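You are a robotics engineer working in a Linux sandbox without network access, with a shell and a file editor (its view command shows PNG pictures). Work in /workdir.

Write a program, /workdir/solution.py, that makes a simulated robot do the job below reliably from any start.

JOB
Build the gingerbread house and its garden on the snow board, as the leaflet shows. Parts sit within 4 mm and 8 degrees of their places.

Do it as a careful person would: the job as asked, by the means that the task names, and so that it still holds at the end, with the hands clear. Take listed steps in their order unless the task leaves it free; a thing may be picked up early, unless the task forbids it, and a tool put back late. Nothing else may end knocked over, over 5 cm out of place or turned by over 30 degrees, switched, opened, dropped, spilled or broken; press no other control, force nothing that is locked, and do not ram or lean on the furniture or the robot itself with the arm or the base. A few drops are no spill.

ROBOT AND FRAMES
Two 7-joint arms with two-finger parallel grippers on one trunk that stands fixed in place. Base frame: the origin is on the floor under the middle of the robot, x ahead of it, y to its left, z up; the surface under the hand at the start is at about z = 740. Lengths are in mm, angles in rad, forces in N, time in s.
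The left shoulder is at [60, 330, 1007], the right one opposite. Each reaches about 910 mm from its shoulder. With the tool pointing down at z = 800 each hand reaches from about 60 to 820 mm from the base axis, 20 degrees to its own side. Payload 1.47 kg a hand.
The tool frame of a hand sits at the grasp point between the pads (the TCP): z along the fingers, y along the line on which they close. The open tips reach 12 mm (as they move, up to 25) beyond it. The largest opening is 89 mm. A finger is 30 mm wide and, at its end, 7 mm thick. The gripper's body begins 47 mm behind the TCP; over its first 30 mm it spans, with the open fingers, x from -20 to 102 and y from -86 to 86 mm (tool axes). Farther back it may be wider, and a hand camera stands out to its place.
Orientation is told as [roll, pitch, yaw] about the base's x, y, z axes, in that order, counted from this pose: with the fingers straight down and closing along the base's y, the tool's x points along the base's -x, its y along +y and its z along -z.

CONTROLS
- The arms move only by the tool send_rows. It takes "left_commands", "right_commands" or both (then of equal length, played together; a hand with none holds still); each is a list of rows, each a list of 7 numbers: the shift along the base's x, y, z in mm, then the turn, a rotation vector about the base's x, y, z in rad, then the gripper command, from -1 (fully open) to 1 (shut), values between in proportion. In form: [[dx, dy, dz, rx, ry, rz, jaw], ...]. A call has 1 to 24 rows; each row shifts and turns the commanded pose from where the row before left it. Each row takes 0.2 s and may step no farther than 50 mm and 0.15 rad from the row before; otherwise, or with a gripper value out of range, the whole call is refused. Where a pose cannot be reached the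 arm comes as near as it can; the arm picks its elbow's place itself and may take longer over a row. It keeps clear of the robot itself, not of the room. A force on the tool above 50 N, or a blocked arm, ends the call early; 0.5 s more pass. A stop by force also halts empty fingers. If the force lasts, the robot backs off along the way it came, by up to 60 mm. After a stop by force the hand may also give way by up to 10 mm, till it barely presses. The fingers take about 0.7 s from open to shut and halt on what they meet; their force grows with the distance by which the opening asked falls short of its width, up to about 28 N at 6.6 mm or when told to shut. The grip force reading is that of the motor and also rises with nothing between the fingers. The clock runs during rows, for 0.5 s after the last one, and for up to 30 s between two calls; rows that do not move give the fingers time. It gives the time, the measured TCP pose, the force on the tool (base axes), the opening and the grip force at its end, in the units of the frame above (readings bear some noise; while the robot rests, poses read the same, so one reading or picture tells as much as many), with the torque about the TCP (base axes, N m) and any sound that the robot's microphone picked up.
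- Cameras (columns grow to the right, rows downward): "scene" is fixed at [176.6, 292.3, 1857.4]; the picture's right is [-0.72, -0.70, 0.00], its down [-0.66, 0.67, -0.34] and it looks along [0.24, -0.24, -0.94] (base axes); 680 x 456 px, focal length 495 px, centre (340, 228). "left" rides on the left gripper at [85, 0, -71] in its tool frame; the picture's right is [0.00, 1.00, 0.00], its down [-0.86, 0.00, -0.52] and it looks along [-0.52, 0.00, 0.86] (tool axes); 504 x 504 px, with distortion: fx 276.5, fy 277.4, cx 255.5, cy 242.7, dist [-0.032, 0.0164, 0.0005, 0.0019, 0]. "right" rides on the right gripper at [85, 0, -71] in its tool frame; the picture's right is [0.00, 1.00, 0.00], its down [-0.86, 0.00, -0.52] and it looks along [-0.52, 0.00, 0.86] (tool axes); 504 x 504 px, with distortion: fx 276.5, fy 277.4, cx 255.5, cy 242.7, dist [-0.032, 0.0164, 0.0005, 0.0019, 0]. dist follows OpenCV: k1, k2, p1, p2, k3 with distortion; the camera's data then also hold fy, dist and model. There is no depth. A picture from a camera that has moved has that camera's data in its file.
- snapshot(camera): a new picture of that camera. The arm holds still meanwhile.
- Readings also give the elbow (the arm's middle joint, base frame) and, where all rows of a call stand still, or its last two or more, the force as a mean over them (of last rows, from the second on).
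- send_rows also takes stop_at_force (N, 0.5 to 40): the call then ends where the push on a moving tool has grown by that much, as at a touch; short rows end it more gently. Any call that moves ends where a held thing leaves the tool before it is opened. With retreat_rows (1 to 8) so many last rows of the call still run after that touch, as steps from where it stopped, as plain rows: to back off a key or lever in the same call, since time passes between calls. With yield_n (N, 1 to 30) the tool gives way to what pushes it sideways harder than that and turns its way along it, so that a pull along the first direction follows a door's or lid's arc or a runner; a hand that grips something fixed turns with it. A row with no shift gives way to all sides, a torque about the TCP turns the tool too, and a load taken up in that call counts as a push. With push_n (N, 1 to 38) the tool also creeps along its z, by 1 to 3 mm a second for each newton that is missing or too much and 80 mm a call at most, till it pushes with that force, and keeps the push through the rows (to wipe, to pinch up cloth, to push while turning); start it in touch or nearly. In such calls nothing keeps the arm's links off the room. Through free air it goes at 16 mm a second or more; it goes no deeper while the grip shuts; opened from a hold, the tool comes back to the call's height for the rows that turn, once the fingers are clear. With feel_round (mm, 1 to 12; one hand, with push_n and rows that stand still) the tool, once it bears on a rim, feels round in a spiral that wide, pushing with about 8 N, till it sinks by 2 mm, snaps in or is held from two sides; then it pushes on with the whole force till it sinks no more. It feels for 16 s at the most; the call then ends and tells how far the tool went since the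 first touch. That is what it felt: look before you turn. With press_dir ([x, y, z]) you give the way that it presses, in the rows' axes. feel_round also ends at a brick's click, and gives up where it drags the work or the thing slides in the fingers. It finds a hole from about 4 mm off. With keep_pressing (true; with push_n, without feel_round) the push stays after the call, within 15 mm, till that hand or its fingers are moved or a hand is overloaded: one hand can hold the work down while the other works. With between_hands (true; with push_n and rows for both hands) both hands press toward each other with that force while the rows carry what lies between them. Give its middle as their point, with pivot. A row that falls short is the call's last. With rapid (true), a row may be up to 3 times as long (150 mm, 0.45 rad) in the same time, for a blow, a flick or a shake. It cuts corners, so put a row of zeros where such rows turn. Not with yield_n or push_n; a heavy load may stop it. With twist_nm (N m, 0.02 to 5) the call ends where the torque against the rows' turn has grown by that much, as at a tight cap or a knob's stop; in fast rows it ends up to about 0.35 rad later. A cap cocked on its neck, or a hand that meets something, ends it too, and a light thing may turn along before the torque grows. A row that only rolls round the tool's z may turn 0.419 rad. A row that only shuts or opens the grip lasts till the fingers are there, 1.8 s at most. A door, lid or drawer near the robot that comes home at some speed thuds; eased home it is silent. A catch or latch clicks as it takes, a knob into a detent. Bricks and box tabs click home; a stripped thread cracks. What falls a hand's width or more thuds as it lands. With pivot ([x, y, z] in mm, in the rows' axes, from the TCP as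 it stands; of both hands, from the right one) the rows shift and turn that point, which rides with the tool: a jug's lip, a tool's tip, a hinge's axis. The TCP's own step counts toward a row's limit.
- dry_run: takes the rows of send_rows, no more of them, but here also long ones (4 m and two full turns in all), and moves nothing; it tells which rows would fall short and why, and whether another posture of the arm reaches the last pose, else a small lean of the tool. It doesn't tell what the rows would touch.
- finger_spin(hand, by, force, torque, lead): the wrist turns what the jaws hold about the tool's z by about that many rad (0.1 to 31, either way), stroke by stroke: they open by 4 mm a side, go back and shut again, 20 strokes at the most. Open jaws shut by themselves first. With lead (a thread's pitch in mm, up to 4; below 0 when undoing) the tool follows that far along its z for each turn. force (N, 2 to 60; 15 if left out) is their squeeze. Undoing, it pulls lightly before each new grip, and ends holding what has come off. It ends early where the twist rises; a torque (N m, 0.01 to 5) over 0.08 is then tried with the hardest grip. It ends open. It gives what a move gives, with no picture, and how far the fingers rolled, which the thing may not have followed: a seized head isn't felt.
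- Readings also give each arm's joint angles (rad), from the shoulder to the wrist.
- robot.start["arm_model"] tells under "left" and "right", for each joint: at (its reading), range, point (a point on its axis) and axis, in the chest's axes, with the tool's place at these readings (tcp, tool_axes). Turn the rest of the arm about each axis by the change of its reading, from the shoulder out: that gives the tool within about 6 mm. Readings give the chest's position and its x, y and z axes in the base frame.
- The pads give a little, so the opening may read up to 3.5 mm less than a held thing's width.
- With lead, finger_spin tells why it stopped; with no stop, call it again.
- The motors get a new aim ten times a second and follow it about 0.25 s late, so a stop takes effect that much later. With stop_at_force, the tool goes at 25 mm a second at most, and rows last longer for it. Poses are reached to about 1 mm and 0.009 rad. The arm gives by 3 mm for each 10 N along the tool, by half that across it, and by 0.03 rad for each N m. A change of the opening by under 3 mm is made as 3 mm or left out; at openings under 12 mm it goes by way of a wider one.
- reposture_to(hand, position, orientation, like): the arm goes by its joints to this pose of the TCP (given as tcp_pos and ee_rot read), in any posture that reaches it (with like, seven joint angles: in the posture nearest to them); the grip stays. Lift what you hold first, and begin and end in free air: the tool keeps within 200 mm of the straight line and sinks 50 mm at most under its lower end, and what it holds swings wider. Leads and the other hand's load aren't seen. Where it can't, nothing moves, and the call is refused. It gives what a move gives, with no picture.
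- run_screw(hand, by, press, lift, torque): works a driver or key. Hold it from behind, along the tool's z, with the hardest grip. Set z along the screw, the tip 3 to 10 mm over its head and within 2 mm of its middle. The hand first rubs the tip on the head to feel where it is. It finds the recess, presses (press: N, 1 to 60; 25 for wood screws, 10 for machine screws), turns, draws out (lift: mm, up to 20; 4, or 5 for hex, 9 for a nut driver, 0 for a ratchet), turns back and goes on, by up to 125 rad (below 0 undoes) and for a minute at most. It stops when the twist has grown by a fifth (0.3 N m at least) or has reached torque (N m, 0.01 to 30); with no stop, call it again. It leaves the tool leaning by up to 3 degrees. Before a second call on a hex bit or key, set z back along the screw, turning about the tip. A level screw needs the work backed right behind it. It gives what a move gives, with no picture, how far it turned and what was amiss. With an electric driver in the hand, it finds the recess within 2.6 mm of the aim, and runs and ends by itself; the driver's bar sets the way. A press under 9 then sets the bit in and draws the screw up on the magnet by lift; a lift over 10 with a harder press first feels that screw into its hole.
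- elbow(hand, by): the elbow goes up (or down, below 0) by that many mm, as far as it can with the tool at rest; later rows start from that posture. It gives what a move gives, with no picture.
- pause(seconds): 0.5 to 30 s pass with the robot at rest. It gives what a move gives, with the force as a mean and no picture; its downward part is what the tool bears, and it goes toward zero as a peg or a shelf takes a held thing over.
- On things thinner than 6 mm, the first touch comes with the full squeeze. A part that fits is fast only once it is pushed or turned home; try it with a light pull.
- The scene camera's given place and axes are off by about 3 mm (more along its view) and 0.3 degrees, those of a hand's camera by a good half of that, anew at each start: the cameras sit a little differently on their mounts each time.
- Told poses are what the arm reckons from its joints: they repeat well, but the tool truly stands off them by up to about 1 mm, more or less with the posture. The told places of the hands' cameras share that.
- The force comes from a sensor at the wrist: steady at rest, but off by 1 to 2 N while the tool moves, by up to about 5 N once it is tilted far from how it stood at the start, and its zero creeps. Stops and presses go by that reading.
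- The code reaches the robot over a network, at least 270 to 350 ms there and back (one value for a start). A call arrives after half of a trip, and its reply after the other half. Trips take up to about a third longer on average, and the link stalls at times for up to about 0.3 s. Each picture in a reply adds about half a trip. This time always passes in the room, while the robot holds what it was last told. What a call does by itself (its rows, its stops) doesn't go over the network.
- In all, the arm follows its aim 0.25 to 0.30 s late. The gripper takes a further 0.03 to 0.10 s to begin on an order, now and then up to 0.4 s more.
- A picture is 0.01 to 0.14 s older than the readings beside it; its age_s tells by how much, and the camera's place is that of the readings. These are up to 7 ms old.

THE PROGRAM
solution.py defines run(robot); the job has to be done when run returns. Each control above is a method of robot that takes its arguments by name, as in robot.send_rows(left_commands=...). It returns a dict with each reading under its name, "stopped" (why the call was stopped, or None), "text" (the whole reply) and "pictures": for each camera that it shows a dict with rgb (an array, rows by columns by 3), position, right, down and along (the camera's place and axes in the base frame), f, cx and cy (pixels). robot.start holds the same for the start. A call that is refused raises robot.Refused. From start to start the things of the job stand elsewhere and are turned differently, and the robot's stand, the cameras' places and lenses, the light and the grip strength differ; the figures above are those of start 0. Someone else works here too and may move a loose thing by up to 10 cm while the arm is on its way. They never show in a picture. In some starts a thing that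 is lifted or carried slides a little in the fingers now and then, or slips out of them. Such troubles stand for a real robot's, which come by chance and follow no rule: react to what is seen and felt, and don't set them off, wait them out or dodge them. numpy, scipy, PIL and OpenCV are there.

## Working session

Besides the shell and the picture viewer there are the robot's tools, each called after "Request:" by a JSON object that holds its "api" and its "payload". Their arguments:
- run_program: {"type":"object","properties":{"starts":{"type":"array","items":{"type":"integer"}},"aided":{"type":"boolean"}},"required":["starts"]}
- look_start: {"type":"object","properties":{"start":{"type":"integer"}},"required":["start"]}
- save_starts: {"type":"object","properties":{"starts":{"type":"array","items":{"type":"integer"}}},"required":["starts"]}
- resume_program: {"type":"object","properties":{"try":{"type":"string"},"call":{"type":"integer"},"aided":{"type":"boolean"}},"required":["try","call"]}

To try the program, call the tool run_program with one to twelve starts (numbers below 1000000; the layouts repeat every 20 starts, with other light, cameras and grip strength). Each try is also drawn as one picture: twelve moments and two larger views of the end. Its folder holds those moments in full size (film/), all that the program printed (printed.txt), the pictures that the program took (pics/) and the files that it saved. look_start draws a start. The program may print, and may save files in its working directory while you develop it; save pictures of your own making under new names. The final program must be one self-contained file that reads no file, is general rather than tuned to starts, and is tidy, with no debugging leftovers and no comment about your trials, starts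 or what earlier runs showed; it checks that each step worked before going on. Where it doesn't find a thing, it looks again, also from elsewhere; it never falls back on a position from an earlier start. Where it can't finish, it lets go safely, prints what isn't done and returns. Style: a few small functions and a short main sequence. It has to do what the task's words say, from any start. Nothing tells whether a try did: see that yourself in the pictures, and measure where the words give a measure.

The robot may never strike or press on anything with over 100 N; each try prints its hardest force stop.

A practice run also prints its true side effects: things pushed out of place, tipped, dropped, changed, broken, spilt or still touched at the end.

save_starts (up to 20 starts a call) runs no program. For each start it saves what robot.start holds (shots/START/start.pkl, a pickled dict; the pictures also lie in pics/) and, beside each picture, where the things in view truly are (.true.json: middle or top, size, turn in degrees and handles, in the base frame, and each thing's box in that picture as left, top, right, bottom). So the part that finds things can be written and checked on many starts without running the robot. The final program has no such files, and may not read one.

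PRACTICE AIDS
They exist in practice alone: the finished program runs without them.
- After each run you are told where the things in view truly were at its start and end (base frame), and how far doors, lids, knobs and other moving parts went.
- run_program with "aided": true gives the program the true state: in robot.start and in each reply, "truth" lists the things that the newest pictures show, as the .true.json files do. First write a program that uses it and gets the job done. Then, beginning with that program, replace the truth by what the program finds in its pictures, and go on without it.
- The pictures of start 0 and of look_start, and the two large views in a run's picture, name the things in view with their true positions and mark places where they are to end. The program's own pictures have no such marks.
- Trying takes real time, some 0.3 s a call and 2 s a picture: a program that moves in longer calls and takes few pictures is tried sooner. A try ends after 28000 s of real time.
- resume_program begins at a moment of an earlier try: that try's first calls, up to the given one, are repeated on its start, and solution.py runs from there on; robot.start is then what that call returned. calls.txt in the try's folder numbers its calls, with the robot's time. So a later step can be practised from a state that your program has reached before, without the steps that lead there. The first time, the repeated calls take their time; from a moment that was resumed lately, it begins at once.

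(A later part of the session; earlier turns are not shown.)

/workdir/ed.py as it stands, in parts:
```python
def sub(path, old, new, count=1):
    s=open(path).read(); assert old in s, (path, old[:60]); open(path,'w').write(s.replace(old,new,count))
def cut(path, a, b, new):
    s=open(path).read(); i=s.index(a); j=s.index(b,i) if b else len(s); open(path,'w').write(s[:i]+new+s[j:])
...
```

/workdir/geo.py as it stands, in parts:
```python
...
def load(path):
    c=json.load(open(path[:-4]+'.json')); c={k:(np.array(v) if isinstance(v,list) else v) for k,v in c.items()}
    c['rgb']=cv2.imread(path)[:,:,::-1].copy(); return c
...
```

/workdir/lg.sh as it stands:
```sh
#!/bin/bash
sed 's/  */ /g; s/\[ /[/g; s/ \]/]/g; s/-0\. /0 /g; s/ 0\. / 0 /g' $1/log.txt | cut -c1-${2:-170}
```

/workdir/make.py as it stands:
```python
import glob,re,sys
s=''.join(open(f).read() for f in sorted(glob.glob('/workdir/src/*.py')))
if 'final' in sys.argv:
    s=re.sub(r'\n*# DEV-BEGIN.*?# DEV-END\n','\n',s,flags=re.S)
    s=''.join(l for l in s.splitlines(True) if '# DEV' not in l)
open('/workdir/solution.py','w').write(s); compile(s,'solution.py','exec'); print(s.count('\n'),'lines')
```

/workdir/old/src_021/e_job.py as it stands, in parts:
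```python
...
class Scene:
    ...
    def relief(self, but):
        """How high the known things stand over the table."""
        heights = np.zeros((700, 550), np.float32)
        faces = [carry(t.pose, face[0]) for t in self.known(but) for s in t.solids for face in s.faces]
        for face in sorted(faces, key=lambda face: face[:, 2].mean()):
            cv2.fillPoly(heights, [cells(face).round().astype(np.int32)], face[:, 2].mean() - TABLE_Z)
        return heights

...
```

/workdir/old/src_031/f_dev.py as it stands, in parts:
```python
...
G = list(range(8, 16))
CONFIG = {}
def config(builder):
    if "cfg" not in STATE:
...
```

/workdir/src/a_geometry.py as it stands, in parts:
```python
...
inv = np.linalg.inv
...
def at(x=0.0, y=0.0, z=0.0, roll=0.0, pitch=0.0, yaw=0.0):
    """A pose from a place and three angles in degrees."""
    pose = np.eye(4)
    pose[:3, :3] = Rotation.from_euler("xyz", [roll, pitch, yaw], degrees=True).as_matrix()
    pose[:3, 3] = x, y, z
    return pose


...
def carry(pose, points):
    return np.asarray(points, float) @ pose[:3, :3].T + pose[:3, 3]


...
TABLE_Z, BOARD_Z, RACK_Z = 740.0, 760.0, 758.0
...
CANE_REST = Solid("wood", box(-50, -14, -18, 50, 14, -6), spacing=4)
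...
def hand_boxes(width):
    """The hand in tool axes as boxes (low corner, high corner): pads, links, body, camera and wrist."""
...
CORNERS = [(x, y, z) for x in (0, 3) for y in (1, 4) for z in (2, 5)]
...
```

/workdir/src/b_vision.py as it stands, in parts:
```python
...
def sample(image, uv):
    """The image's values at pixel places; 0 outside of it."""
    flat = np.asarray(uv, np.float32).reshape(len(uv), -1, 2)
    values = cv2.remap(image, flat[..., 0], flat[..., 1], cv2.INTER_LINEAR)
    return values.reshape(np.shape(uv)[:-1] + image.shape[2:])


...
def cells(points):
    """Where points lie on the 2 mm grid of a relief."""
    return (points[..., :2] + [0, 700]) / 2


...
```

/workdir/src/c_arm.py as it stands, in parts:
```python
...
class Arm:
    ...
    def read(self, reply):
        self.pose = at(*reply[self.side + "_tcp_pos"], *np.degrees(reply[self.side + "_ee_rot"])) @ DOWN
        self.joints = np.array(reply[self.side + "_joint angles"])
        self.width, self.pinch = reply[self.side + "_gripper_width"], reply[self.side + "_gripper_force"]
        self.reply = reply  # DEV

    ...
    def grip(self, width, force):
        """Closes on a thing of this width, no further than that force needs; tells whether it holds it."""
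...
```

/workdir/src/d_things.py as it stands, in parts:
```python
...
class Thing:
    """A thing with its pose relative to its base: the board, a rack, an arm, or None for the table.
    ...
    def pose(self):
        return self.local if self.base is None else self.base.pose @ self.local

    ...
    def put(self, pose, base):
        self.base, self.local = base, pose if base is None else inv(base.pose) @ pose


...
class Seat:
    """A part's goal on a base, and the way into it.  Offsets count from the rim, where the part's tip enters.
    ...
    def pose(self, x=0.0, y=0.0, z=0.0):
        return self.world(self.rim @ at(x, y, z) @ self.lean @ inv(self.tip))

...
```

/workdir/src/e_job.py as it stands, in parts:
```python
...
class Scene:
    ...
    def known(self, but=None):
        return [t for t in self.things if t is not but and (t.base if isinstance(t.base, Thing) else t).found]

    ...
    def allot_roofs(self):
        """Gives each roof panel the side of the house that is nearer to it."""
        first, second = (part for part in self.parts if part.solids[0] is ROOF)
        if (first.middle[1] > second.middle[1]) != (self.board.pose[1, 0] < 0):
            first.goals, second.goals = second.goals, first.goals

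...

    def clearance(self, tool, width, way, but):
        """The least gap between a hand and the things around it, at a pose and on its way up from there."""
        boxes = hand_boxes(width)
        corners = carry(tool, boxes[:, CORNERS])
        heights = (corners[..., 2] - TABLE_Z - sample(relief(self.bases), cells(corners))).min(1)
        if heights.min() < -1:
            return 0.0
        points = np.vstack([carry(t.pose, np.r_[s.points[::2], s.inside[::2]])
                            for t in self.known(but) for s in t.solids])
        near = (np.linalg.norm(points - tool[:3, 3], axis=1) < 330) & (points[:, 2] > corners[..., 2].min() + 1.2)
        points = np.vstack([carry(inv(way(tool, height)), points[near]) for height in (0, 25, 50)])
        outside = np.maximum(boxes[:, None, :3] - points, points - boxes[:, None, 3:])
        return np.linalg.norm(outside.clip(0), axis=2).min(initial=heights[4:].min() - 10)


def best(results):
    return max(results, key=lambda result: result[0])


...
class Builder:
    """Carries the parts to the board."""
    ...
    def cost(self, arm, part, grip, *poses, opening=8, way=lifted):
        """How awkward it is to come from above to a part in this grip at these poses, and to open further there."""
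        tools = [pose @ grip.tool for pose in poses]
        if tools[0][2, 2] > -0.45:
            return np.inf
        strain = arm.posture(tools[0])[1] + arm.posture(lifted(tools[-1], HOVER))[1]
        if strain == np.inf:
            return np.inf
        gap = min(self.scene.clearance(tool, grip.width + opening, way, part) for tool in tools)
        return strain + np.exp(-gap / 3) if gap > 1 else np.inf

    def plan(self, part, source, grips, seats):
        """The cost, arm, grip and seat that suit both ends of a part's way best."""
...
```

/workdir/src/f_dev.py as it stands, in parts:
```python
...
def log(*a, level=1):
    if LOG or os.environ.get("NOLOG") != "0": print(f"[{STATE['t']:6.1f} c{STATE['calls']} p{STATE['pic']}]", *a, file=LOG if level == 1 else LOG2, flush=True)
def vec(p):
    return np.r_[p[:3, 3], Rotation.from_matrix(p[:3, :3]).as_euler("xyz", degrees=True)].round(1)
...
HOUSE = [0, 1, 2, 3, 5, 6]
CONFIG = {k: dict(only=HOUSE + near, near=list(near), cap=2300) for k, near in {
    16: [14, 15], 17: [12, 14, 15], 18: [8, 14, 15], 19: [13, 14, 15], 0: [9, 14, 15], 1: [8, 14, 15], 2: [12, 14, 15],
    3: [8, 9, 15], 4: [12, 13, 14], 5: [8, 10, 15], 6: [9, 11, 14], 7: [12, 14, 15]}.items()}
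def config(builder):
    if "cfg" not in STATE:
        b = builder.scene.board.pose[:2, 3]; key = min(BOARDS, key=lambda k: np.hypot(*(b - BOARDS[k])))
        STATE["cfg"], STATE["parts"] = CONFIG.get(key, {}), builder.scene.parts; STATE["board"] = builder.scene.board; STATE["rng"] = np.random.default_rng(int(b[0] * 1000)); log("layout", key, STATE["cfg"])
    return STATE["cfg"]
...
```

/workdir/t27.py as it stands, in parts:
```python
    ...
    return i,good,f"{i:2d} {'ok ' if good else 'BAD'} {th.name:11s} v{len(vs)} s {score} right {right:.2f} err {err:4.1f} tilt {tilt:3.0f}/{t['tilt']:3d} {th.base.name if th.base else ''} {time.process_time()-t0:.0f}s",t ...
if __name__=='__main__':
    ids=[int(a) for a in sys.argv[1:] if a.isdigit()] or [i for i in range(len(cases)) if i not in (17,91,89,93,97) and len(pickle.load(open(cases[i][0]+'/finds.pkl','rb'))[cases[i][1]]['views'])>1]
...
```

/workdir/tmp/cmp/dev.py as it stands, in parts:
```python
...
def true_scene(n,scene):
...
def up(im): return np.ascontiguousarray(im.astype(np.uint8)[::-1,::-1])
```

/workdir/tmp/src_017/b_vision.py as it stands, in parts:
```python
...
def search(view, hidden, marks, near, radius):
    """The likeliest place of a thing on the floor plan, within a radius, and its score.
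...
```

View /workdir/tmp/a.png

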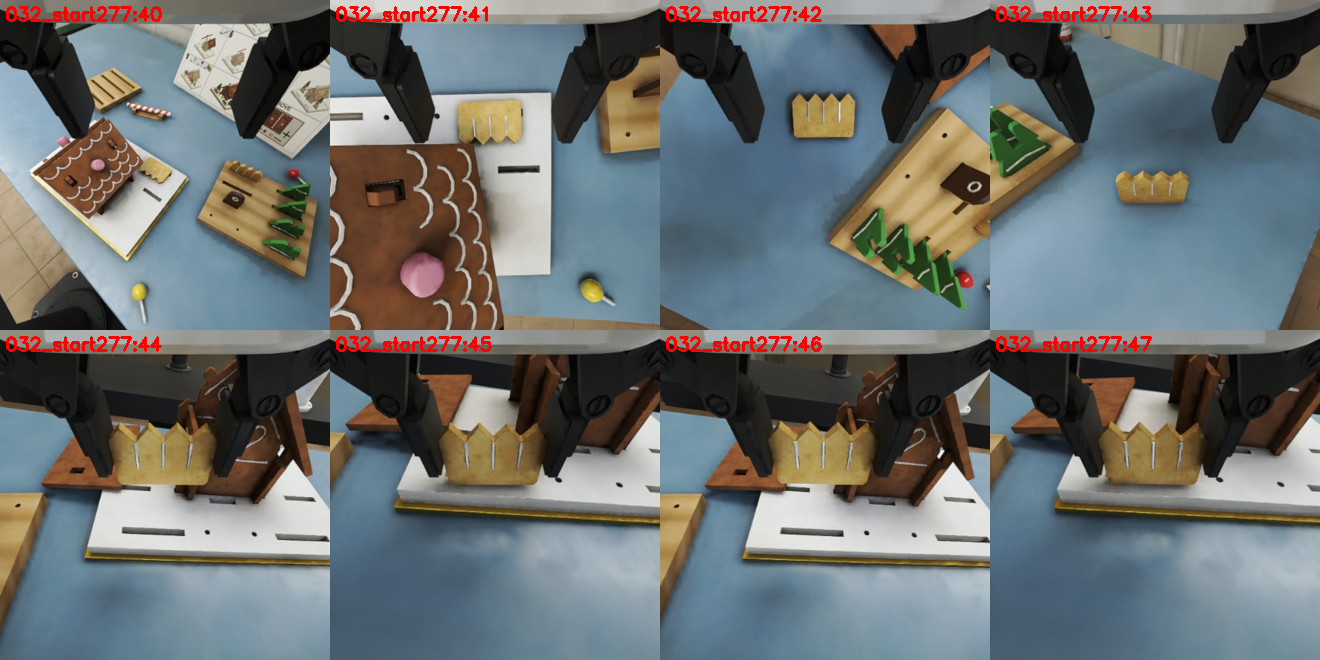

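```bash
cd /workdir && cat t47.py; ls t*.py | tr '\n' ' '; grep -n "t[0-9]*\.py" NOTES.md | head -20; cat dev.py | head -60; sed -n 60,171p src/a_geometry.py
```

```text
# offline: shove plans for the shoves of runs:  t47.py OUT MAX RUNDIR..
from dev import *
import re
np.set_printoptions(precision=0, suppress=True)
class R(Fake):
    Refused=ValueError
ims=[]
for d in sys.argv[3:]:
  d='runs/'+d; L=open(d+'/log.txt').read().split('\n'); FS=pickle.load(open(d+'/finds.pkl','rb')); k=-1; n_=0
  for i,l in enumerate(L):
    if '   found ' in l: k+=1; last=l
    if '   shove ' in l and 'None [' in last:
        F=FS[k]; v=[float(x) for x in re.search(r'None \[(.*?)\]',last)[1].split()]
        b=Builder(R(int(d.split('start')[1]))); sc=b.scene
        if any('rest' in x[0] for x in F['things']): sc.things+=[Thing('rest',[CANE_REST],at()) for x in F['things'] if 'rest' in x[0]]
        for t,(n,p,bs,f,sw) in zip(sc.things,F['things']):
            t.found,t.sway=f,sw
            t.put(p,None if bs is None else sc.things[bs])
        part=sc.things[F['index']]; part.put(at(*v),None); part.found=True; part.sway=part.freedom
        sc.table=np.zeros((700,550),bool); sc.table[50:650,110:500]=True
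        t0=time.process_time(); c,arm,_,a,e=b.plan_shove(part)
        print(d[5:],part.name,'was',l.split('shove')[1][:6],'now',f'{c:.1f}',*([arm.side,vec(a@DOWN),vec(e)[:2]] if arm else []),f'{time.process_time()-t0:.0f}s',flush=True)
        h=sc.obstacles(part); im=cv2.applyColorMap(np.uint8(np.clip(h*2,0,255)),cv2.COLORMAP_BONE)
        im=cv2.resize(im,None,fx=2,fy=2,interpolation=cv2.INTER_NEAREST)
        for p in carry(part.pose,part.points): cv2.circle(im,(int(p[0]),int(p[1]+700)),1,(255,int(np.clip((p[2]-740)*3,0,255)),0),-1)
        if arm:
            q=lambda p,z:(int(carry(p,[0,0,z])[0]),int(carry(p,[0,0,z])[1]+700))
            cv2.arrowedLine(im,q(a,25),q(e,25),(0,255,0),2); cv2.line(im,q(a,25),q(a,-50),(0,200,255),2)
        x,y=part.middle[:2].astype(int); ims.append(im[y+550:y+850,x-150:x+150][::-1].copy()); n_+=1
        if n_>=int(sys.argv[2]): break
tile(ims,4,sys.argv[1])
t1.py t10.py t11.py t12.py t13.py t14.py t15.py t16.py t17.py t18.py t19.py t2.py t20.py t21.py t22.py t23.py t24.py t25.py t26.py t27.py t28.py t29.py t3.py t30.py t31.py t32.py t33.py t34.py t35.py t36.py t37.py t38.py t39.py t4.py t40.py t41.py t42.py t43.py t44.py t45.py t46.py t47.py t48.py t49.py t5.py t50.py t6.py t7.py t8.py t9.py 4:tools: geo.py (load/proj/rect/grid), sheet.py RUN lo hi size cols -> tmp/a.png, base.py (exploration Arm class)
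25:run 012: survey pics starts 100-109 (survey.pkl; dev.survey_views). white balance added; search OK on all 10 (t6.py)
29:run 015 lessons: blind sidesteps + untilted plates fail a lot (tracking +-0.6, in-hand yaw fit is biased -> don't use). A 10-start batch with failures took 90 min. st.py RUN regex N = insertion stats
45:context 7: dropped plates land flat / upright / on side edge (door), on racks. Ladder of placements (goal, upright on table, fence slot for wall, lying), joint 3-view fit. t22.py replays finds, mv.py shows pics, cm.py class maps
import glob,json,os,pickle,sys,time
os.environ['NOLOG']='1'
import numpy as np, cv2
exec(compile(''.join(open(f).read() for f in sorted(glob.glob('/workdir/src/*.py'))),'/workdir/solution.py','exec'))
from geo import load,save
def tile(ims,cols,out='/workdir/tmp/a.png'):
    ims=list(ims)
    while len(ims)%cols: ims.append(ims[0]*0)
    save(out,np.vstack([np.hstack(ims[i:i+cols]) for i in range(0,len(ims),cols)]))
class Fake:
    def __init__(s,n): s.start=pickle.load(open(f'/workdir/shots/{n%20}/start.pkl','rb'))
def layout(n):
    th={}
    for c in ['scene','left','right']:
        for t in json.load(open(f'/workdir/shots/{n%20}/pics/000_{c}.true.json'))['things']: th[(t['name'],tuple(t['centre']))]=t
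    by={}
    for (k,c),t in sorted(th.items()): by.setdefault(k,[]).append(t)
    return by
def true_scene(n,scene):
    L=layout(n); b=L['snow board'][0]; scene.board.local=at(*b['centre'][:2],760,yaw=b['yaw'])
    def rack(name,names,local):
        ts=[t for k in names for t in L.get(k,[])]
        t=ts[0]; c=np.mean([t['centre'] for t in ts],0); return at(*c[:2],758,yaw=t['yaw'])@at(*(-np.array(local)))
    scene.things[1].local=rack('w',['gable wall'],(0,38)); scene.things[2].local=rack('g',['chocolate door panel'],(-55,-20))
    for p,t in zip([p for p in scene.parts if p.name=='roof panel'],L['roof panel']): p.local=at(*t['centre'][:2],740,yaw=t['yaw'])
    for p in scene.parts:
        if 'lolli' in p.name:
            t=L[p.name][0]; p.local=at(*t['centre'][:2],751,yaw=t['yaw']-90)@at(x=16,pitch=78)
        if p.name=='candy stick': p.local=at(b['centre'][0]+175,b['centre'][1]+70,758,yaw=71+n*40)
    scene.things[3].local=at(b['centre'][0]+290,b['centre'][1]-200,740,yaw=-90)
    K=json.load(open('/workdir/known.json')).get(str(n%20))
    if K: scene.things[3].local=at(*K['leaflet']); scene.parts[7].local=at(*K['candy stick'])
    for t in scene.things: t.found=True
PAL=dict(blue=(60,110,220),white=(255,255,255),ginger=(150,70,10),wood=(230,180,100),green=(0,190,0),red=(255,0,0),yellow=(255,255,0),pink=(255,120,220))
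def classes(v):
    im=sum(v.maps[k][...,None]*np.array(c) for k,c in PAL.items())+(v.maps['neutral']-v.maps['white'])[...,None]*90
    return im.clip(0,255).astype(np.uint8)[::-1,::-1]
def pics(d): return sorted((f for f in glob.glob(d+'/pics/*.png') if not f.split('/')[-1].startswith('000')),key=lambda f:int(f.split('/')[-1].split('_')[0]))
MOUNT=at(85,0,-71,-31.15,0,90)
def survey_views(d):
    out=[]
    for s in pickle.load(open(d+'/survey.pkl','rb')):
        p=load(pics(d)[s['pic']-1]); g=white_balance(p['rgb']); m,sh=camera_mount(View(p,g,s['tool']@MOUNT),s['tool']); v=View(p,g,s['tool']@m); v.hand=hand_solid(89),s['tool']; v.share=sh; v.pic=p; out.append(v)
    return out
def up(im): return np.ascontiguousarray(im.astype(np.uint8)[::-1,::-1])
def withdrawn(tool, distance):
    """A hand drawn back as steeply as it can without a finger meeting what lies between them."""
    way = np.array([0, 0, 1]) - tool[2, 1] * tool[:3, 1]
    return at(*distance * way / np.linalg.norm(way)) @ tool


def heading(pose):
    return np.degrees(np.arctan2(pose[1, 0], pose[0, 0]))


def level(pose, z):
    """The same place and heading, standing upright at height z."""
    return at(*pose[:2, 3], z, yaw=heading(pose))


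# ---------------------------------------------------------------- solid models

class Solid:
    """A union of prisms of one colour: its faces, points all over it, and points along its edges.

    Each edge point has its tangent, and the normal of the prism's cap that it bounds, if any.
    """

    def __init__(self, colour, *prisms, spacing=2.0):
        self.colour, self.faces, edges = colour, [], []
        for rings, low, high, frame in prisms:
            caps = [[carry(frame, np.c_[r, np.full(len(r), h)]) for r in rings] for h in (low, high)]
            self.faces += caps if high > low else caps[:1]
            for a, b in zip(*caps):
                a2, b2, up = np.roll(a, -1, 0), np.roll(b, -1, 0), np.tile(frame[:3, 2], (len(a), 1))
                edges += zip(b, b2, up)
                if high > low:
                    edges += [*zip(a2, a, -up), *zip(a, b, 0 * up)]
                    self.faces += [[np.array(quad)] for quad in zip(a, a2, b2, b)]
        points = []
        for a, b, cap in edges:
            length = np.linalg.norm(b - a)
            count = max(1, int(length / spacing))
            points += [(a + (b - a) * (i + 0.5) / count, (b - a) / length, cap) for i in range(count)]
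        self.points, self.tangents, self.caps = self.edges = np.swapaxes(points, 0, 1)
        self.middle = (self.points.min(0) + self.points.max(0)) / 2
        shrink = np.random.default_rng(0).uniform(0, 0.9, (len(points), 1)) ** 0.3
        self.inside = self.middle + (self.points - self.middle) * shrink


def rectangle(width, depth, x=0.0, y=0.0):
    return np.array([[-1, -1], [1, -1], [1, 1], [-1, 1]]) * [width / 2, depth / 2] + [x, y]


def circle(radius, x=0.0, y=0.0, sides=16):
    angles = np.arange(sides) * 2 * np.pi / sides
    return np.c_[np.cos(angles), np.sin(angles)] * radius + [x, y]


def slab(rings, low, high, frame=at()):
    return rings, low, high, frame


def box(x0, y0, z0, x1, y1, z1):
    return slab([rectangle(x1 - x0, y1 - y0, (x0 + x1) / 2, (y0 + y1) / 2)], z0, z1)


def plate(colour, half):
    """A standing biscuit from the right half of its outline: x along it, y through it, z up."""
    half = np.array(half, float)
    other = half[::-1][half[::-1, 0] > 0] * [-1, 1]
    return Solid(colour, slab([np.r_[half, other]], -3, 3, at(roll=90)))


def ball(colour, radius=11.0):
    heights = np.sin(np.radians(np.arange(7.5, 90, 15))) * radius
    return Solid(colour, *(slab([circle(np.sqrt(radius ** 2 - h ** 2))], -h, h) for h in heights), spacing=4)


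TABLE_Z, BOARD_Z, RACK_Z = 740.0, 760.0, 758.0

GABLE = plate("ginger", [(58, 0), (60, 2), (60, 74.5), (49.3, 85), (47, 82), (47, 41), (39, 41), (39, 82),
                         (36.5, 85), (36.5, 98), (31, 103.5), (35, 109), (35.5, 115), (30, 120.5),
                         (25, 120), (19.5, 115), (0, 134.5)])
WALL = plate("ginger", [(38.7, 0), (41.2, 2.5), (41.2, 30), (48.8, 30), (48.8, 2.5), (51.3, 0), (62, 0), (62, 60)])
DOOR = plate("chocolate", [(14, 0), (16, 2), (16, 44), (14.8, 50.1), (11.3, 55.3), (6.1, 58.8), (0, 60)])
LOWER_TREE = plate("green", [(21.8, 0), (21.8, 13), (28.8, 13), (18, 32), (22.5, 32), (12, 55), (6.3, 55),
                             (3.8, 52.5), (3.8, 33.5)])
UPPER_TREE = plate("green", [(3.8, 21), (3.8, 3), (6.3, 0), (28.8, 0), (18.5, 19), (22.5, 19), (12.5, 39.5),
                             (15.5, 39.5), (0, 68)])
FENCE = plate("wood", [(30, 0), (32, 2), (32, 36), (24, 44), (16, 36), (8, 44), (0, 36)])
ROOF = Solid("ginger", slab([rectangle(140, 100), *(rectangle(11, 17.5, x, 13.5) for x in (-45, 45))], 0, 6))
KNOB = Solid("pink", slab([circle(9, 0, 4.5)], 6, 22))
CANE = Solid("striped", slab([circle(6)], -65, 65, at(pitch=90)))
CANE_REST = Solid("wood", box(-50, -14, -18, 50, 14, -6), spacing=4)
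STICK = Solid("white", slab([circle(2.5)], -43, -12), slab([circle(1.7)], -44, -43))
HOLE = Solid("black", slab([circle(3.3)], 0, 0))
SLOTS = [(121.2, 0, -22), (121.2, 0, 68), (33.2, 0, -35), (45.2, -113, -22), (45.2, 113, -22),
         (65.2, -85, -82), (65.2, 85, -82)]
CUTS = [circle(3.3, -27, -80, 8), circle(3.3, 27, -80, 8), *(rectangle(length, 7.6, x, y) for length, x, y in SLOTS)]
OPENINGS = Solid("black", slab(CUTS, 0, 0))
BOARD = Solid("snow", slab([rectangle(296, 200, 0, -2), *CUTS], 0, 0))
BOARD_SIDES = Solid("not gold", box(-148, -102, -12.5, 148, 98, 0))
GARDEN_RACK = Solid("wood", box(-100, -80, -18, 100, 80, 0), spacing=4)
WALL_RACK = Solid("baked", box(-75, -76, -18, 75, 76, 0), spacing=4)
LEAFLET = Solid("white", slab([rectangle(420, 297, 0, 148.5)], 0, 0, at(roll=62)), spacing=4)
PANELS = [(-145, 45), (-20, 55), (126, 55), (-145, 135), (-45, 135), (55, 135), (155, 135), (53, 228), (160, 228)]
DRAWINGS = carry(at(roll=62), [(x + dx, y + dy, 0) for x, y in PANELS for dx, dy in circle(12, sides=6)])
PAD = np.array([(15.7, -22), (15.7, 11), (14.4, 12.3), (-14.4, 12.3), (-15.7, 11), (-15.7, -22)])
OPEN_PADS = Solid("black", *(slab([PAD], y, y + 6.8, at(roll=90)) for y in (-52, 45.2)), spacing=1)


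def fingertip(width):
    """How far the fingers reach beyond the tool point at this opening."""
    return np.sqrt(55 ** 2 - (width / 2 - 8.9) ** 2) - 29.7
```

```bash
cd /workdir && export OMP_NUM_THREADS=1 && cat > t51.py <<'E'
# offline: gap profile along the ways for a logged find: t51.py RUNDIR time [grip index]
from dev import *
import re
np.set_printoptions(precision=1, suppress=True)
class R(Fake):
    Refused=ValueError
def scene_at(d,when):
    L=open(d+'/log.txt').read().split('\n'); FS=pickle.load(open(d+'/finds.pkl','rb')); k=-1
    for i,l in enumerate(L):
        if '   found ' in l:
            k+=1
            if abs(float(l[1:7])-when)<1 and 'None [' in l: F=FS[k]; last=l; after=L[i+1:i+4]
    v=[float(x) for x in re.search(r'None \[(.*?)\]',last)[1].split()]
    b=Builder(R(int(d.split('start')[1]))); sc=b.scene
    sc.things+=[Thing('rest',[CANE_REST],at()) for x in F['things'] if 'rest' in x[0]]
    for t,(n,p,bs,f,sw) in zip(sc.things,F['things']):
        t.found,t.sway=f,sw
        t.put(p,None if bs is None else sc.things[bs])
    part=sc.things[F['index']]; part.put(at(*v),None); part.found=True; part.sway=part.freedom
    sc.table=np.zeros((700,550),bool); sc.table[50:650,110:500]=True
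    return b,sc,part,after
def profile(sc,tool,width,way,but):
    boxes=hand_boxes(width); out=[]
    P=np.vstack([carry(t.pose,np.r_[s.points,s.inside]) for t in sc.known(but) for s in t.solids if t.base is sc.board])
    for h in range(0,71,5):
        p=carry(inv(way(tool,h)),P); o=np.maximum(boxes[:,None,:3]-p,p-boxes[:,None,3:]); g=np.linalg.norm(o.clip(0),axis=2)+o.max(2).clip(None,0)
        out.append(f'{g.min():.0f}/{g.min(1).argmin()}')
    return ' '.join(out)
if __name__=='__main__':
    b,sc,part,after=scene_at('runs/'+sys.argv[1],float(sys.argv[2]))
    if len(sys.argv)>3:
        g=(part.grips+part.turning_grips)[int(sys.argv[3])]; tools=[(part.pose@g.tool,g.width+14),(part.pose@g.tool,g.width)]
    else:
        l=[x for x in after if 'shove' in x][0]; tools=[(at(*map(float,s.split())),0) for s in re.findall(r'\[(.*?)\]',l)[1:]]
    for t,w in tools:
        print(vec(t),w); print(' lifted   ',profile(sc,t,w,lifted,part)); print(' withdrawn',profile(sc,t,w,withdrawn,part))
E
python3 t51.py 032_start277 730 22; python3 t51.py 032_start287 579.3;  python3 t51.py 032_start287 713.5; ./lg.sh runs/032_start284 170 | awk -F'[][ ]+' '$2>=1880' | grep -v "==\|NO GRIP\|FAIL no grip\|fit snow\|fit gard" | cut -c1-170 | head -30
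```

```text
[ 531.   -14.2  781.1 -180.   -35.  -176.1] 78
 lifted    1/0 2/0 1/0 2/0 1/0 2/0 1/0 2/0 1/0 2/0 1/0 -1/0 -2/0 -3/0 -3/0
 withdrawn 1/0 2/0 1/0 2/0 1/0 2/0 1/0 2/0 1/0 2/0 1/0 -1/0 -2/0 -3/0 -3/0
[ 531.   -14.2  781.1 -180.   -35.  -176.1] 64
 lifted    -0/0 -1/0 -0/0 -1/0 -0/0 -1/0 -0/0 -1/0 -0/0 -1/0 -2/0 -3/0 -3/0 -3/0 -3/0
 withdrawn -0/0 -1/0 -0/0 -1/0 -0/0 -1/0 -0/0 -1/0 -0/0 -1/0 -2/0 -3/0 -3/0 -3/0 -3/0
[502.7 -90.3 790.5 180.  -25.  105. ] 0
 lifted    11/0 10/4 10/0 7/0 5/0 3/0 1/0 -1/0 -2/0 2/0 5/0 9/0 12/0 17/0 20/0
 withdrawn 11/0 10/4 10/0 7/0 5/0 3/0 1/0 -1/0 -2/0 2/0 5/0 9/0 12/0 17/0 20/0
[ 382.  -122.7  790.5  180.   -25.   105. ] 0
 lifted    36/11 39/0 37/0 35/0 33/0 31/0 29/0 27/0 27/0 27/0 28/0 30/0 33/0 36/0 39/0
 withdrawn 36/11 39/0 37/0 35/0 33/0 31/0 29/0 27/0 27/0 27/0 28/0 30/0 33/0 36/0 39/0
[384.5 -90.7 790.8 180.  -25.   75. ] 0
 lifted    14/1 12/1 10/1 8/1 6/1 4/1 1/1 -1/1 -2/1 1/1 4/1 7/1 11/1 14/1 18/1
 withdrawn 14/1 12/1 10/1 8/1 6/1 4/1 1/1 -1/1 -2/1 1/1 4/1 7/1 11/1 14/1 18/1
[ 505.2 -123.1  790.8  180.   -25.    75. ] 0
 lifted    35/11 39/11 41/1 39/1 37/1 35/1 33/1 32/1 31/1 32/1 33/1 35/1 37/1 40/1 43/1
 withdrawn 35/11 39/11 41/1 39/1 37/1 35/1 33/1 32/1 31/1 32/1 33/1 35/1 37/1 40/1 43/1
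[1880.5 c739 p98] found red lollipop None [419.8 53. 774. 0 71.6 101.4] 0.17 true: [10.7 -7.5 29.7] yaw 20 tilt 78/72
[1880.5 c739 p98] shove inf
[1946.4 c757 p101] found red lollipop None [414.2 54.2 777.6 180. 83.7 83.2] 0.19 true: [11.4 7.9 0.9] yaw 38 tilt 78/96
[2008.5 c775 p104] found red lollipop None [419.3 54.1 772.3 0 73.7 29.1] 0.18 true: [7.4 11.6 26.7] yaw -88 tilt 78/74
[2008.5 c775 p104] shove 41.36 left [345.9 34.4 796.7 -180. 25. -165.] [403.9 50. 796.7 -180. 25. -165.]
[2065.5 c782 p104] shoved [397.1 48. 796.6 -180. 24.9 -164.9] [1.1 -2.2 1.9]
[2088.2 c798 p107] found red lollipop None [410.1 57.8 788.3 0 71.4 -102.1] 0.24 true: [13.8 11.6 -6.1] yaw 47 tilt 78/71
[2148.3 c816 p110] found red lollipop None [417.2 60.4 778.4 -180. 87.7 87.2] 0.18 true: [10.9 7.2 5.] yaw 38 tilt 78/92
[2148.3 c816 p110] shove 33.47 left [390. 121.8 803.2 180. 25. -165.] [405.5 63.9 803.2 180. 25. -165.]
[2206.8 c824 p110] shoved [405.1 64.8 802.9 179.9 24.9 -164.9] [1.4 -1.7 0.]
[2239.7 c842 p113] found red lollipop None [419. 55. 775.4 0 78. -96.6] 0.17 true: [3.5 4. -2.2] yaw 42 tilt 78/78
[2297.8 c860 p116] found red lollipop None [420.8 52.3 779. 0 64.5 26.1] 0.15 true: [15.3 15.8 23.] yaw -81 tilt 78/64
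[2333.2 c875 p118] found red lollipop None [421. 58.1 783. 0 78. -94.] 0.16 true: [11.8 3. -0.4] yaw 39 tilt 78/78
[2362.0 c891 p121] found red lollipop None [414.6 51.7 785. 0 56. 83.4] 0.17 true: [26.1 -7.9 24.7] yaw 42 tilt 78/56
[2362.0 c891 p121] shove inf
[2362.0 c891 p121] GIVE UP red lollipop
[2397.5 c894 p122] END [('snow board', [467.0, 92.0, 750.0], -84.0, 0), ('gable wall', [450.0, 89.0, 816.0], 96.0, 3), ('gable wall', [539.0, 99.0, 816.0], 96.0, 3), ('ch
```

```bash
cd /workdir && export OMP_NUM_THREADS=1 && mkdir -p old/src_032 && cp src/*.py old/src_032/ && cat > t52.py <<'E'
# normal plans on all layouts from the true scene: t52.py OUT
from dev import *
class R(Fake):
    Refused=ValueError
out={}; t0=time.process_time()
for n in range(20):
    b=Builder(R(n)); sc=b.scene; true_scene(n,sc); sc.allot_roofs()
    sc.table=np.zeros((700,550),bool); sc.table[50:650,110:500]=True
    for i,p in enumerate(sc.parts):
        if p.base is None: p.sway=(0,0) if 'lolli' not in p.name else p.sway
        c,arm,g,seat=b.plan(p,p.pose,p.grips,[Seat(p,sc.board,goal) for goal in p.goals])
        out[n,i]=(round(float(c),2),arm and arm.side,g and p.grips.index(g))
        p.base,p.local=sc.board,(seat.goal if seat else p.goals[0])
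pickle.dump(out,open(sys.argv[1],'wb')); print(time.process_time()-t0)
E
python3 t52.py tmp/plans_old.pkl
cat > tmp/e90.py <<'E'
from ed import *
cut(E,'    def clearance(self, tool, width, way, but):','def best(results):','''    def clearance(self, tool, width, opening, way, but):
        """The least gap between a hand and the things around it, at a pose and on its way up, where it needs more."""
        boxes = np.r_[hand_boxes(width + opening), hand_boxes(width)[:4]]
        corners = carry(tool, boxes[:-4, CORNERS])
        heights = (corners[..., 2] - TABLE_Z - sample(relief(self.bases), cells(corners))).min(1)
        if heights.min() < -1:
            return 0.0
        points = np.vstack([carry(t.pose, np.r_[s.points[::2], s.inside[::2]])
                            for t in self.known(but) for s in t.solids])
        points, gap = points[np.linalg.norm(points - tool[:3, 3], axis=1) < 330], heights[4:].min() - 10
        for rise in range(0, 100, 10):
            near = carry(inv(way(tool, rise)), points[points[:, 2] > corners[..., 2].min() + 1.2 + 0.8 * rise])
            outside = np.maximum(boxes[:, None, :3] - near, near - boxes[:, None, 3:])
            gap = min(gap, np.linalg.norm(outside.clip(0), axis=2).min(initial=99) - min(rise, 50) / 20)
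        return gap


''')
sub(E,'self.scene.clearance(tool, grip.width + opening, way, part)','self.scene.clearance(tool, grip.width, opening, way, part)')
E
cat ed.py; PYTHONPATH=.:$PYTHONPATH python3 tmp/e90.py && sed -n 232,256p src/e_job.py && python3 t52.py tmp/plans_new.pkl && cat > t53.py <<'E'
import pickle,sys,numpy as np
a,b=(pickle.load(open(f,'rb')) for f in sys.argv[1:3])
for i in range(16):
    d=[b[n,i][0]-a[n,i][0] for n in range(20) if a[n,i][0]<99]
    print(i,'inf old',sum(a[n,i][0]>99 for n in range(20)),'new',sum(b[n,i][0]>99 for n in range(20)),'dcost max %.2f'%max(d),[(n,a[n,i],b[n,i]) for n in range(20) if a[n,i][1:]!=b[n,i][1:]][:4])
E
python3 t53.py tmp/plans_old.pkl tmp/plans_new.pkl
```

```text
375.609639466
def sub(path, old, new, count=1):
    s=open(path).read(); assert old in s, (path, old[:60]); open(path,'w').write(s.replace(old,new,count))
def cut(path, a, b, new):
    s=open(path).read(); i=s.index(a); j=s.index(b,i) if b else len(s); open(path,'w').write(s[:i]+new+s[j:])
A,B,C,D,E,F='src/a_geometry.py','src/b_vision.py','src/c_arm.py','src/d_things.py','src/e_job.py','src/f_dev.py'
            outside = np.maximum(boxes[:, None, :3] - near, near - boxes[:, None, 3:])
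            gap = min(gap, np.linalg.norm(outside.clip(0), axis=2).min(initial=99) - min(rise, 50) / 20)
        return gap


def best(results):
    return max(results, key=lambda result: result[0])


def cheapest(options):
    return min(options, key=lambda option: option[0])


# ---------------------------------------------------------------- building

class Builder:
    """Carries the parts to the board."""

    def __init__(self, robot):
        self.arms, self.scene = [Arm(robot, "left"), Arm(robot, "right")], Scene()
        self.turns, self.setbacks, self.tries = cycle([30, 150, 270, 70, 190, 310, 110, 230, 350]), Counter(), 0

    def use(self, arm):
        for other in self.arms:
            if other is not arm:
Still running in the background as job /tmp/bash_jobs.1000/e36d8c502572 (pid 19160).
```

```bash
cd /workdir && tail -18 /tmp/bash_jobs.1000/e36d8c502572/stdout | cut -c1-330; cat /tmp/bash_jobs.1000/e36d8c502572/stderr
```

```text
            if other is not arm:
497.297970182
0 inf old 0 new 0 dcost max 0.00 []
1 inf old 0 new 0 dcost max 0.00 []
2 inf old 0 new 0 dcost max 0.01 []
3 inf old 0 new 0 dcost max 0.00 []
4 inf old 0 new 0 dcost max 0.32 []
5 inf old 0 new 0 dcost max 0.00 []
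6 inf old 0 new 0 dcost max 0.01 []
7 inf old 0 new 0 dcost max 0.13 [(16, (0.21, 'right', 0), (0.21, 'right', 1))]
8 inf old 0 new 0 dcost max 0.00 []
9 inf old 0 new 0 dcost max 0.00 []
10 inf old 0 new 0 dcost max 0.01 []
11 inf old 0 new 0 dcost max 0.00 []
12 inf old 0 new 0 dcost max 0.01 []
13 inf old 0 new 0 dcost max 0.00 []
14 inf old 6 new 7 dcost max inf [(8, (2.73, 'right', 1), (inf, None, None))]
15 inf old 8 new 8 dcost max 0.15 [(4, (3.34, 'left', 1), (3.46, 'right', 1))]
```

```bash
cd /workdir && export OMP_NUM_THREADS=1 && cat > t54.py <<'E'
from dev import *
class R(Fake):
    Refused=ValueError
P=pickle.load(open('tmp/plans_old.pkl','rb'))
def prof(sc,tool,width,opening,way,but):
    boxes=np.r_[hand_boxes(width+opening),hand_boxes(width)[:4]]; corners=carry(tool,boxes[:-4,CORNERS])
    points=np.vstack([carry(t.pose,np.r_[s.points[::2],s.inside[::2]]) for t in sc.known(but) for s in t.solids]); out=[]
    for rise in range(0,100,10):
        near=carry(inv(way(tool,rise)),points[points[:,2]>corners[...,2].min()+1.2+0.8*rise]); o=np.maximum(boxes[:,None,:3]-near,near-boxes[:,None,3:]); g=np.linalg.norm(o.clip(0),axis=2)
        out.append(f'{g.min(initial=99):.1f}/{g.min(1,initial=99).argmin()}')
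    return ' '.join(out[:7])
for n in (8,16):
    b=Builder(R(n)); sc=b.scene; true_scene(n,sc); sc.allot_roofs()
    for i,p in enumerate(sc.parts):
        gi=P[n,i][2]
        if gi is not None and (n==8 or i in (4,7,14,15)):
            g=p.grips[gi]
            best_=max(p.goals,key=lambda goal:sc.clearance(sc.board.pose@goal@g.tool,g.width,8,lifted,p) if (goal@g.tool)[2,2]<-.45 else -1)
            print(n,p.name,'src',prof(sc,p.pose@g.tool,g.width,14,withdrawn,p),'| goal',prof(sc,sc.board.pose@best_@g.tool,g.width,8,lifted,p))
        p.base,p.local=sc.board,p.goals[0]
E
python3 t54.py
```

```text
8 gable src 5.0/5 12.5/3 12.5/3 12.5/3 16.6/3 99.0/0 99.0/0 | goal 99.0/0 99.0/0 99.0/0 99.0/0 99.0/0 99.0/0 99.0/0
8 gable src 99.0/0 99.0/0 99.0/0 99.0/0 99.0/0 99.0/0 99.0/0 | goal 39.2/6 46.0/6 53.8/6 62.1/6 68.4/2 99.0/0 99.0/0
8 side wall src 12.5/3 12.5/3 12.5/3 16.5/3 99.0/0 99.0/0 99.0/0 | goal 5.0/9 7.2/9 15.7/9 22.3/8 26.3/0 26.3/0 26.3/0
8 side wall src 99.0/0 99.0/0 99.0/0 99.0/0 99.0/0 99.0/0 99.0/0 | goal 5.0/9 7.2/9 15.7/9 22.3/8 26.3/1 26.3/1 26.3/1
8 door src 28.8/7 31.3/13 32.2/13 38.2/13 60.4/3 80.9/1 85.3/1 | goal 6.0/14 6.3/0 5.8/1 6.1/0 5.7/0 5.5/0 5.5/13
8 roof panel src 86.8/11 99.0/0 99.0/0 99.0/0 99.0/0 99.0/0 99.0/0 | goal 26.3/13 27.0/13 28.8/14 39.7/13 45.2/13 99.0/0 99.0/0
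8 roof panel src 56.1/7 83.4/6 86.9/7 90.7/7 95.3/7 99.0/0 99.0/0 | goal 21.9/3 20.7/1 22.1/1 27.4/1 34.3/14 41.4/14 99.0/0
8 candy stick src 60.9/6 84.4/6 85.4/6 86.6/6 88.4/6 90.7/6 93.5/6 | goal 99.0/0 99.0/0 99.0/0 99.0/0 99.0/0 99.0/0 99.0/0
8 lower tree src 11.8/5 14.5/3 14.5/3 16.4/3 54.8/3 56.7/3 99.0/0 | goal 20.9/10 24.1/0 24.1/0 24.1/0 24.1/0 24.8/0 32.2/1
8 lower tree src 8.8/5 14.1/5 14.5/3 14.5/3 15.7/3 20.5/3 25.6/1 | goal 39.7/13 36.0/1 30.7/1 27.0/1 26.7/1 30.0/1 35.8/1
8 upper tree src 14.5/3 14.5/3 15.5/3 99.0/0 99.0/0 99.0/0 99.0/0 | goal 20.3/3 21.2/3 30.5/3 38.3/7 46.1/7 52.6/3 53.4/3
8 upper tree src 62.0/7 66.5/7 71.0/7 75.5/7 80.0/7 84.5/7 89.1/7 | goal 20.3/3 21.2/3 29.1/3 38.1/3 45.5/3 52.2/5 53.7/3
8 fence src 18.5/14 19.9/14 21.3/13 73.6/11 78.3/11 83.8/11 87.7/11 | goal 9.3/9 9.7/9 13.7/9 19.6/9 21.8/14 20.4/14 19.5/14
8 fence src 81.0/7 85.7/7 91.5/7 99.0/0 99.0/0 99.0/0 99.0/0 | goal 25.2/13 28.1/13 28.8/14 24.9/14 22.6/14 22.1/14 22.2/14
8 red lollipop src 98.5/6 99.0/0 99.0/0 99.0/0 99.0/0 99.0/0 99.0/0 | goal 8.6/7 7.8/7 8.2/7 13.0/7 18.5/5 17.1/5 14.9/1
8 yellow lollipop src 99.0/0 99.0/0 99.0/0 99.0/0 99.0/0 99.0/0 99.0/0 | goal 5.7/1 11.3/2 14.9/2 20.4/0 23.4/4 22.8/4 20.5/0
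16 door src 2.1/1 6.3/1 10.5/1 17.1/0 57.0/6 65.4/6 74.2/6 | goal 6.0/14 6.3/0 5.8/1 6.1/0 5.7/0 5.5/0 5.5/13
16 candy stick src 19.5/6 19.5/6 19.5/6 20.4/6 23.5/6 27.8/9 32.7/9 | goal 99.0/0 99.0/0 99.0/0 99.0/0 99.0/0 99.0/0 99.0/0
16 red lollipop src 18.1/10 26.5/10 99.0/0 99.0/0 99.0/0 99.0/0 99.0/0 | goal 5.6/0 12.7/0 19.5/7 22.9/7 23.4/5 22.8/5 20.6/1
16 yellow lollipop src 99.0/0 99.0/0 99.0/0 99.0/0 99.0/0 99.0/0 99.0/0 | goal 5.7/1 11.3/2 14.9/2 20.4/0 23.4/4 22.8/4 20.5/0
```

```bash
cd /workdir && export OMP_NUM_THREADS=1 && cat > tmp/e91.py <<'E'
from ed import *
cut(E,'    def clearance(self, tool, width, opening, way, but):','def best(results):','''    def clearance(self, tool, width, opening, way, but):
        """The least gap between a hand, open or closed, and the things around it, at a pose and on its way up."""
        boxes = np.r_[hand_boxes(width + opening), hand_boxes(width)[:4]]
        corners = carry(tool, boxes[:-4, CORNERS])
        heights = (corners[..., 2] - TABLE_Z - sample(relief(self.bases), cells(corners))).min(1)
        if heights.min() < -1:
            return 0.0
        points = np.vstack([carry(t.pose, np.r_[s.points[::2], s.inside[::2]])
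                            for t in self.known(but) for s in t.solids])
        points, lowest = points[np.linalg.norm(points - tool[:3, 3], axis=1) < 250], corners[..., 2].min() + 1.2
        points = np.vstack([carry(inv(way(tool, rise)), points[points[:, 2] > lowest + 0.8 * rise])
                            for rise in range(0, 90, 8)])
        points = points[np.all((points > boxes[:, :3].min(0) - 15) & (points < boxes[:, 3:].max(0) + 15), axis=1)]
        outside = np.maximum(boxes[:, None, :3] - points, points - boxes[:, None, 3:])
        return np.linalg.norm(outside.clip(0), axis=2).min(initial=heights[4:].min() - 10)


''')
E
PYTHONPATH=.:$PYTHONPATH python3 tmp/e91.py; (timeout 560 python3 t52.py tmp/plans_new.pkl && python3 t53.py tmp/plans_old.pkl tmp/plans_new.pkl | cut -c1-250) > tmp/o1.txt 2>&1 &
timeout 560 python3 t47.py tmp/a.png 3 032_start287 032_start284 032_start277 032_start280 032_start286; wait; cat tmp/o1.txt
```

```text
032_start287 fence was  5.83  now 7.9 right [ 503. -106.  790.    0.   25.  -90.] [ 378. -106.] 83s
032_start287 fence was  6.01  now 6.3 right [503. -96. 791.   0.  40. -75.] [ 382. -128.] 62s
032_start287 fence was  6.02  now 5.9 right [504. -96. 791.   0.  40. -75.] [ 384. -129.] 65s
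032_start284 fence was  7.98  now 8.5 right [584.   4. 790.   0. -25. 105.] [464. -28.] 34s
032_start284 fence was  6.95  now 5.9 right [556.  -1. 790.   0. -25. 105.] [435. -34.] 43s
032_start284 red lollipop was  inf now inf 13s
032_start277 fence was  3.97  now 4.6 right [491. -51. 791.  -0. -25. 120.] [599.  11.] 23s
032_start280 yellow lollipop was  inf now inf 105s
032_start286 lower tree was  33.25 now inf 78s
032_start286 lower tree was  11.19 now 11.8 right [ 484. -177.  790.    0.   40.  -75.] [ 605. -145.] 30s
391.89862412599996
0 inf old 0 new 0 dcost max 0.00 []
1 inf old 0 new 0 dcost max 0.00 []
2 inf old 0 new 0 dcost max 0.00 []
3 inf old 0 new 0 dcost max 0.00 []
4 inf old 0 new 0 dcost max 0.01 []
5 inf old 0 new 0 dcost max 0.00 []
6 inf old 0 new 0 dcost max 0.00 []
7 inf old 0 new 0 dcost max 0.00 []
8 inf old 0 new 0 dcost max 0.00 []
9 inf old 0 new 0 dcost max 0.00 []
10 inf old 0 new 0 dcost max 0.00 []
11 inf old 0 new 0 dcost max 0.00 []
12 inf old 0 new 0 dcost max 0.01 []
13 inf old 0 new 0 dcost max 0.00 []
14 inf old 6 new 6 dcost max 0.02 []
15 inf old 8 new 8 dcost max 0.17 [(4, (3.34, 'left', 1), (3.46, 'right', 1))]
```

```bash
cd /workdir && python3 - <<'E'
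import re
s=open('src/f_dev.py').read(); i=s.index('CONFIG = {k:'); j=s.index('def config(')
open('src/f_dev.py','w').write(s[:i]+'CONFIG = {}\n'+s[j:])
E
mkdir -p old/src_033 && cp src/*.py old/src_033/; python3 make.py final && wc -l solution.py && awk 'length>120' solution.py | wc -l; grep -n "DEV\|STATE\|log(\|truth\|pickle\|open(\|import" solution.py; python3 -m pyflakes solution.py 2>&1 | head; sed -n 1,62p solution.py
```

```text
1549 lines
1549 solution.py
0
6:from collections import Counter
7:from contextlib import suppress
8:from itertools import cycle, product
10:import cv2
11:import numpy as np
12:from scipy.ndimage import binary_fill_holes
13:from scipy.spatial.transform import Rotation
202:    red, blue = (np.log(smooth[..., i] / smooth[..., 1]) for i in (0, 2))
222:    light = np.log(cv2.GaussianBlur(rgb, (0, 0), 0.7) + 12)
303:        change = cv2.filter2D(np.log(sample(view.rgb, line) + 8), -1, kernel)[:, 6:-6]
360:    light = np.log(cv2.GaussianBlur(view.rgb, (0, 0), 0.6) + 8) @ np.float32(channels)
python3.13: No module named pyflakes
"""Builds the gingerbread house and its garden on the snow board, in the leaflet's order.

Poses are 4x4 matrices in the base frame (mm).  Every thing has a small solid model.  It is
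first found by its colours and then measured by fitting its outline to a hand camera's picture.
"""
from collections import Counter
from contextlib import suppress
from itertools import cycle, product

import cv2
import numpy as np
from scipy.ndimage import binary_fill_holes
from scipy.spatial.transform import Rotation

# ---------------------------------------------------------------- poses

inv = np.linalg.inv
DOWN = np.diag([-1.0, 1.0, -1.0, 1.0])


def at(x=0.0, y=0.0, z=0.0, roll=0.0, pitch=0.0, yaw=0.0):
    """A pose from a place and three angles in degrees."""
    pose = np.eye(4)
    pose[:3, :3] = Rotation.from_euler("xyz", [roll, pitch, yaw], degrees=True).as_matrix()
    pose[:3, 3] = x, y, z
    return pose


def place_of(pose):
    return np.r_[pose[:3, 3], Rotation.from_matrix(pose[:3, :3]).as_euler("xyz", degrees=True)]


def from_vector(v):
    """A pose from a shift and a rotation vector."""
    pose = np.eye(4)
    pose[:3, :3], pose[:3, 3] = cv2.Rodrigues(np.array(v[3:], float))[0], v[:3]
    return pose


def between(a, b):
    """The shift and the rotation vector, in base axes, that lead from pose a to pose b."""
    turn = Rotation.from_matrix(b[:3, :3] @ a[:3, :3].T).as_rotvec()
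    return np.r_[b[:3, 3] - a[:3, 3], turn]


def apart(a, b):
    """How far two poses differ, in mm and in degrees."""
    v = between(a, b)
    return np.linalg.norm(v[:3]), np.degrees(np.linalg.norm(v[3:]))


def carry(pose, points):
    return np.asarray(points, float) @ pose[:3, :3].T + pose[:3, 3]


def lifted(pose, height):
    return at(z=height) @ pose


def withdrawn(tool, distance):
    """A hand drawn back as steeply as it can without a finger meeting what lies between them."""
    way = np.array([0, 0, 1]) - tool[2, 1] * tool[:3, 1]
```

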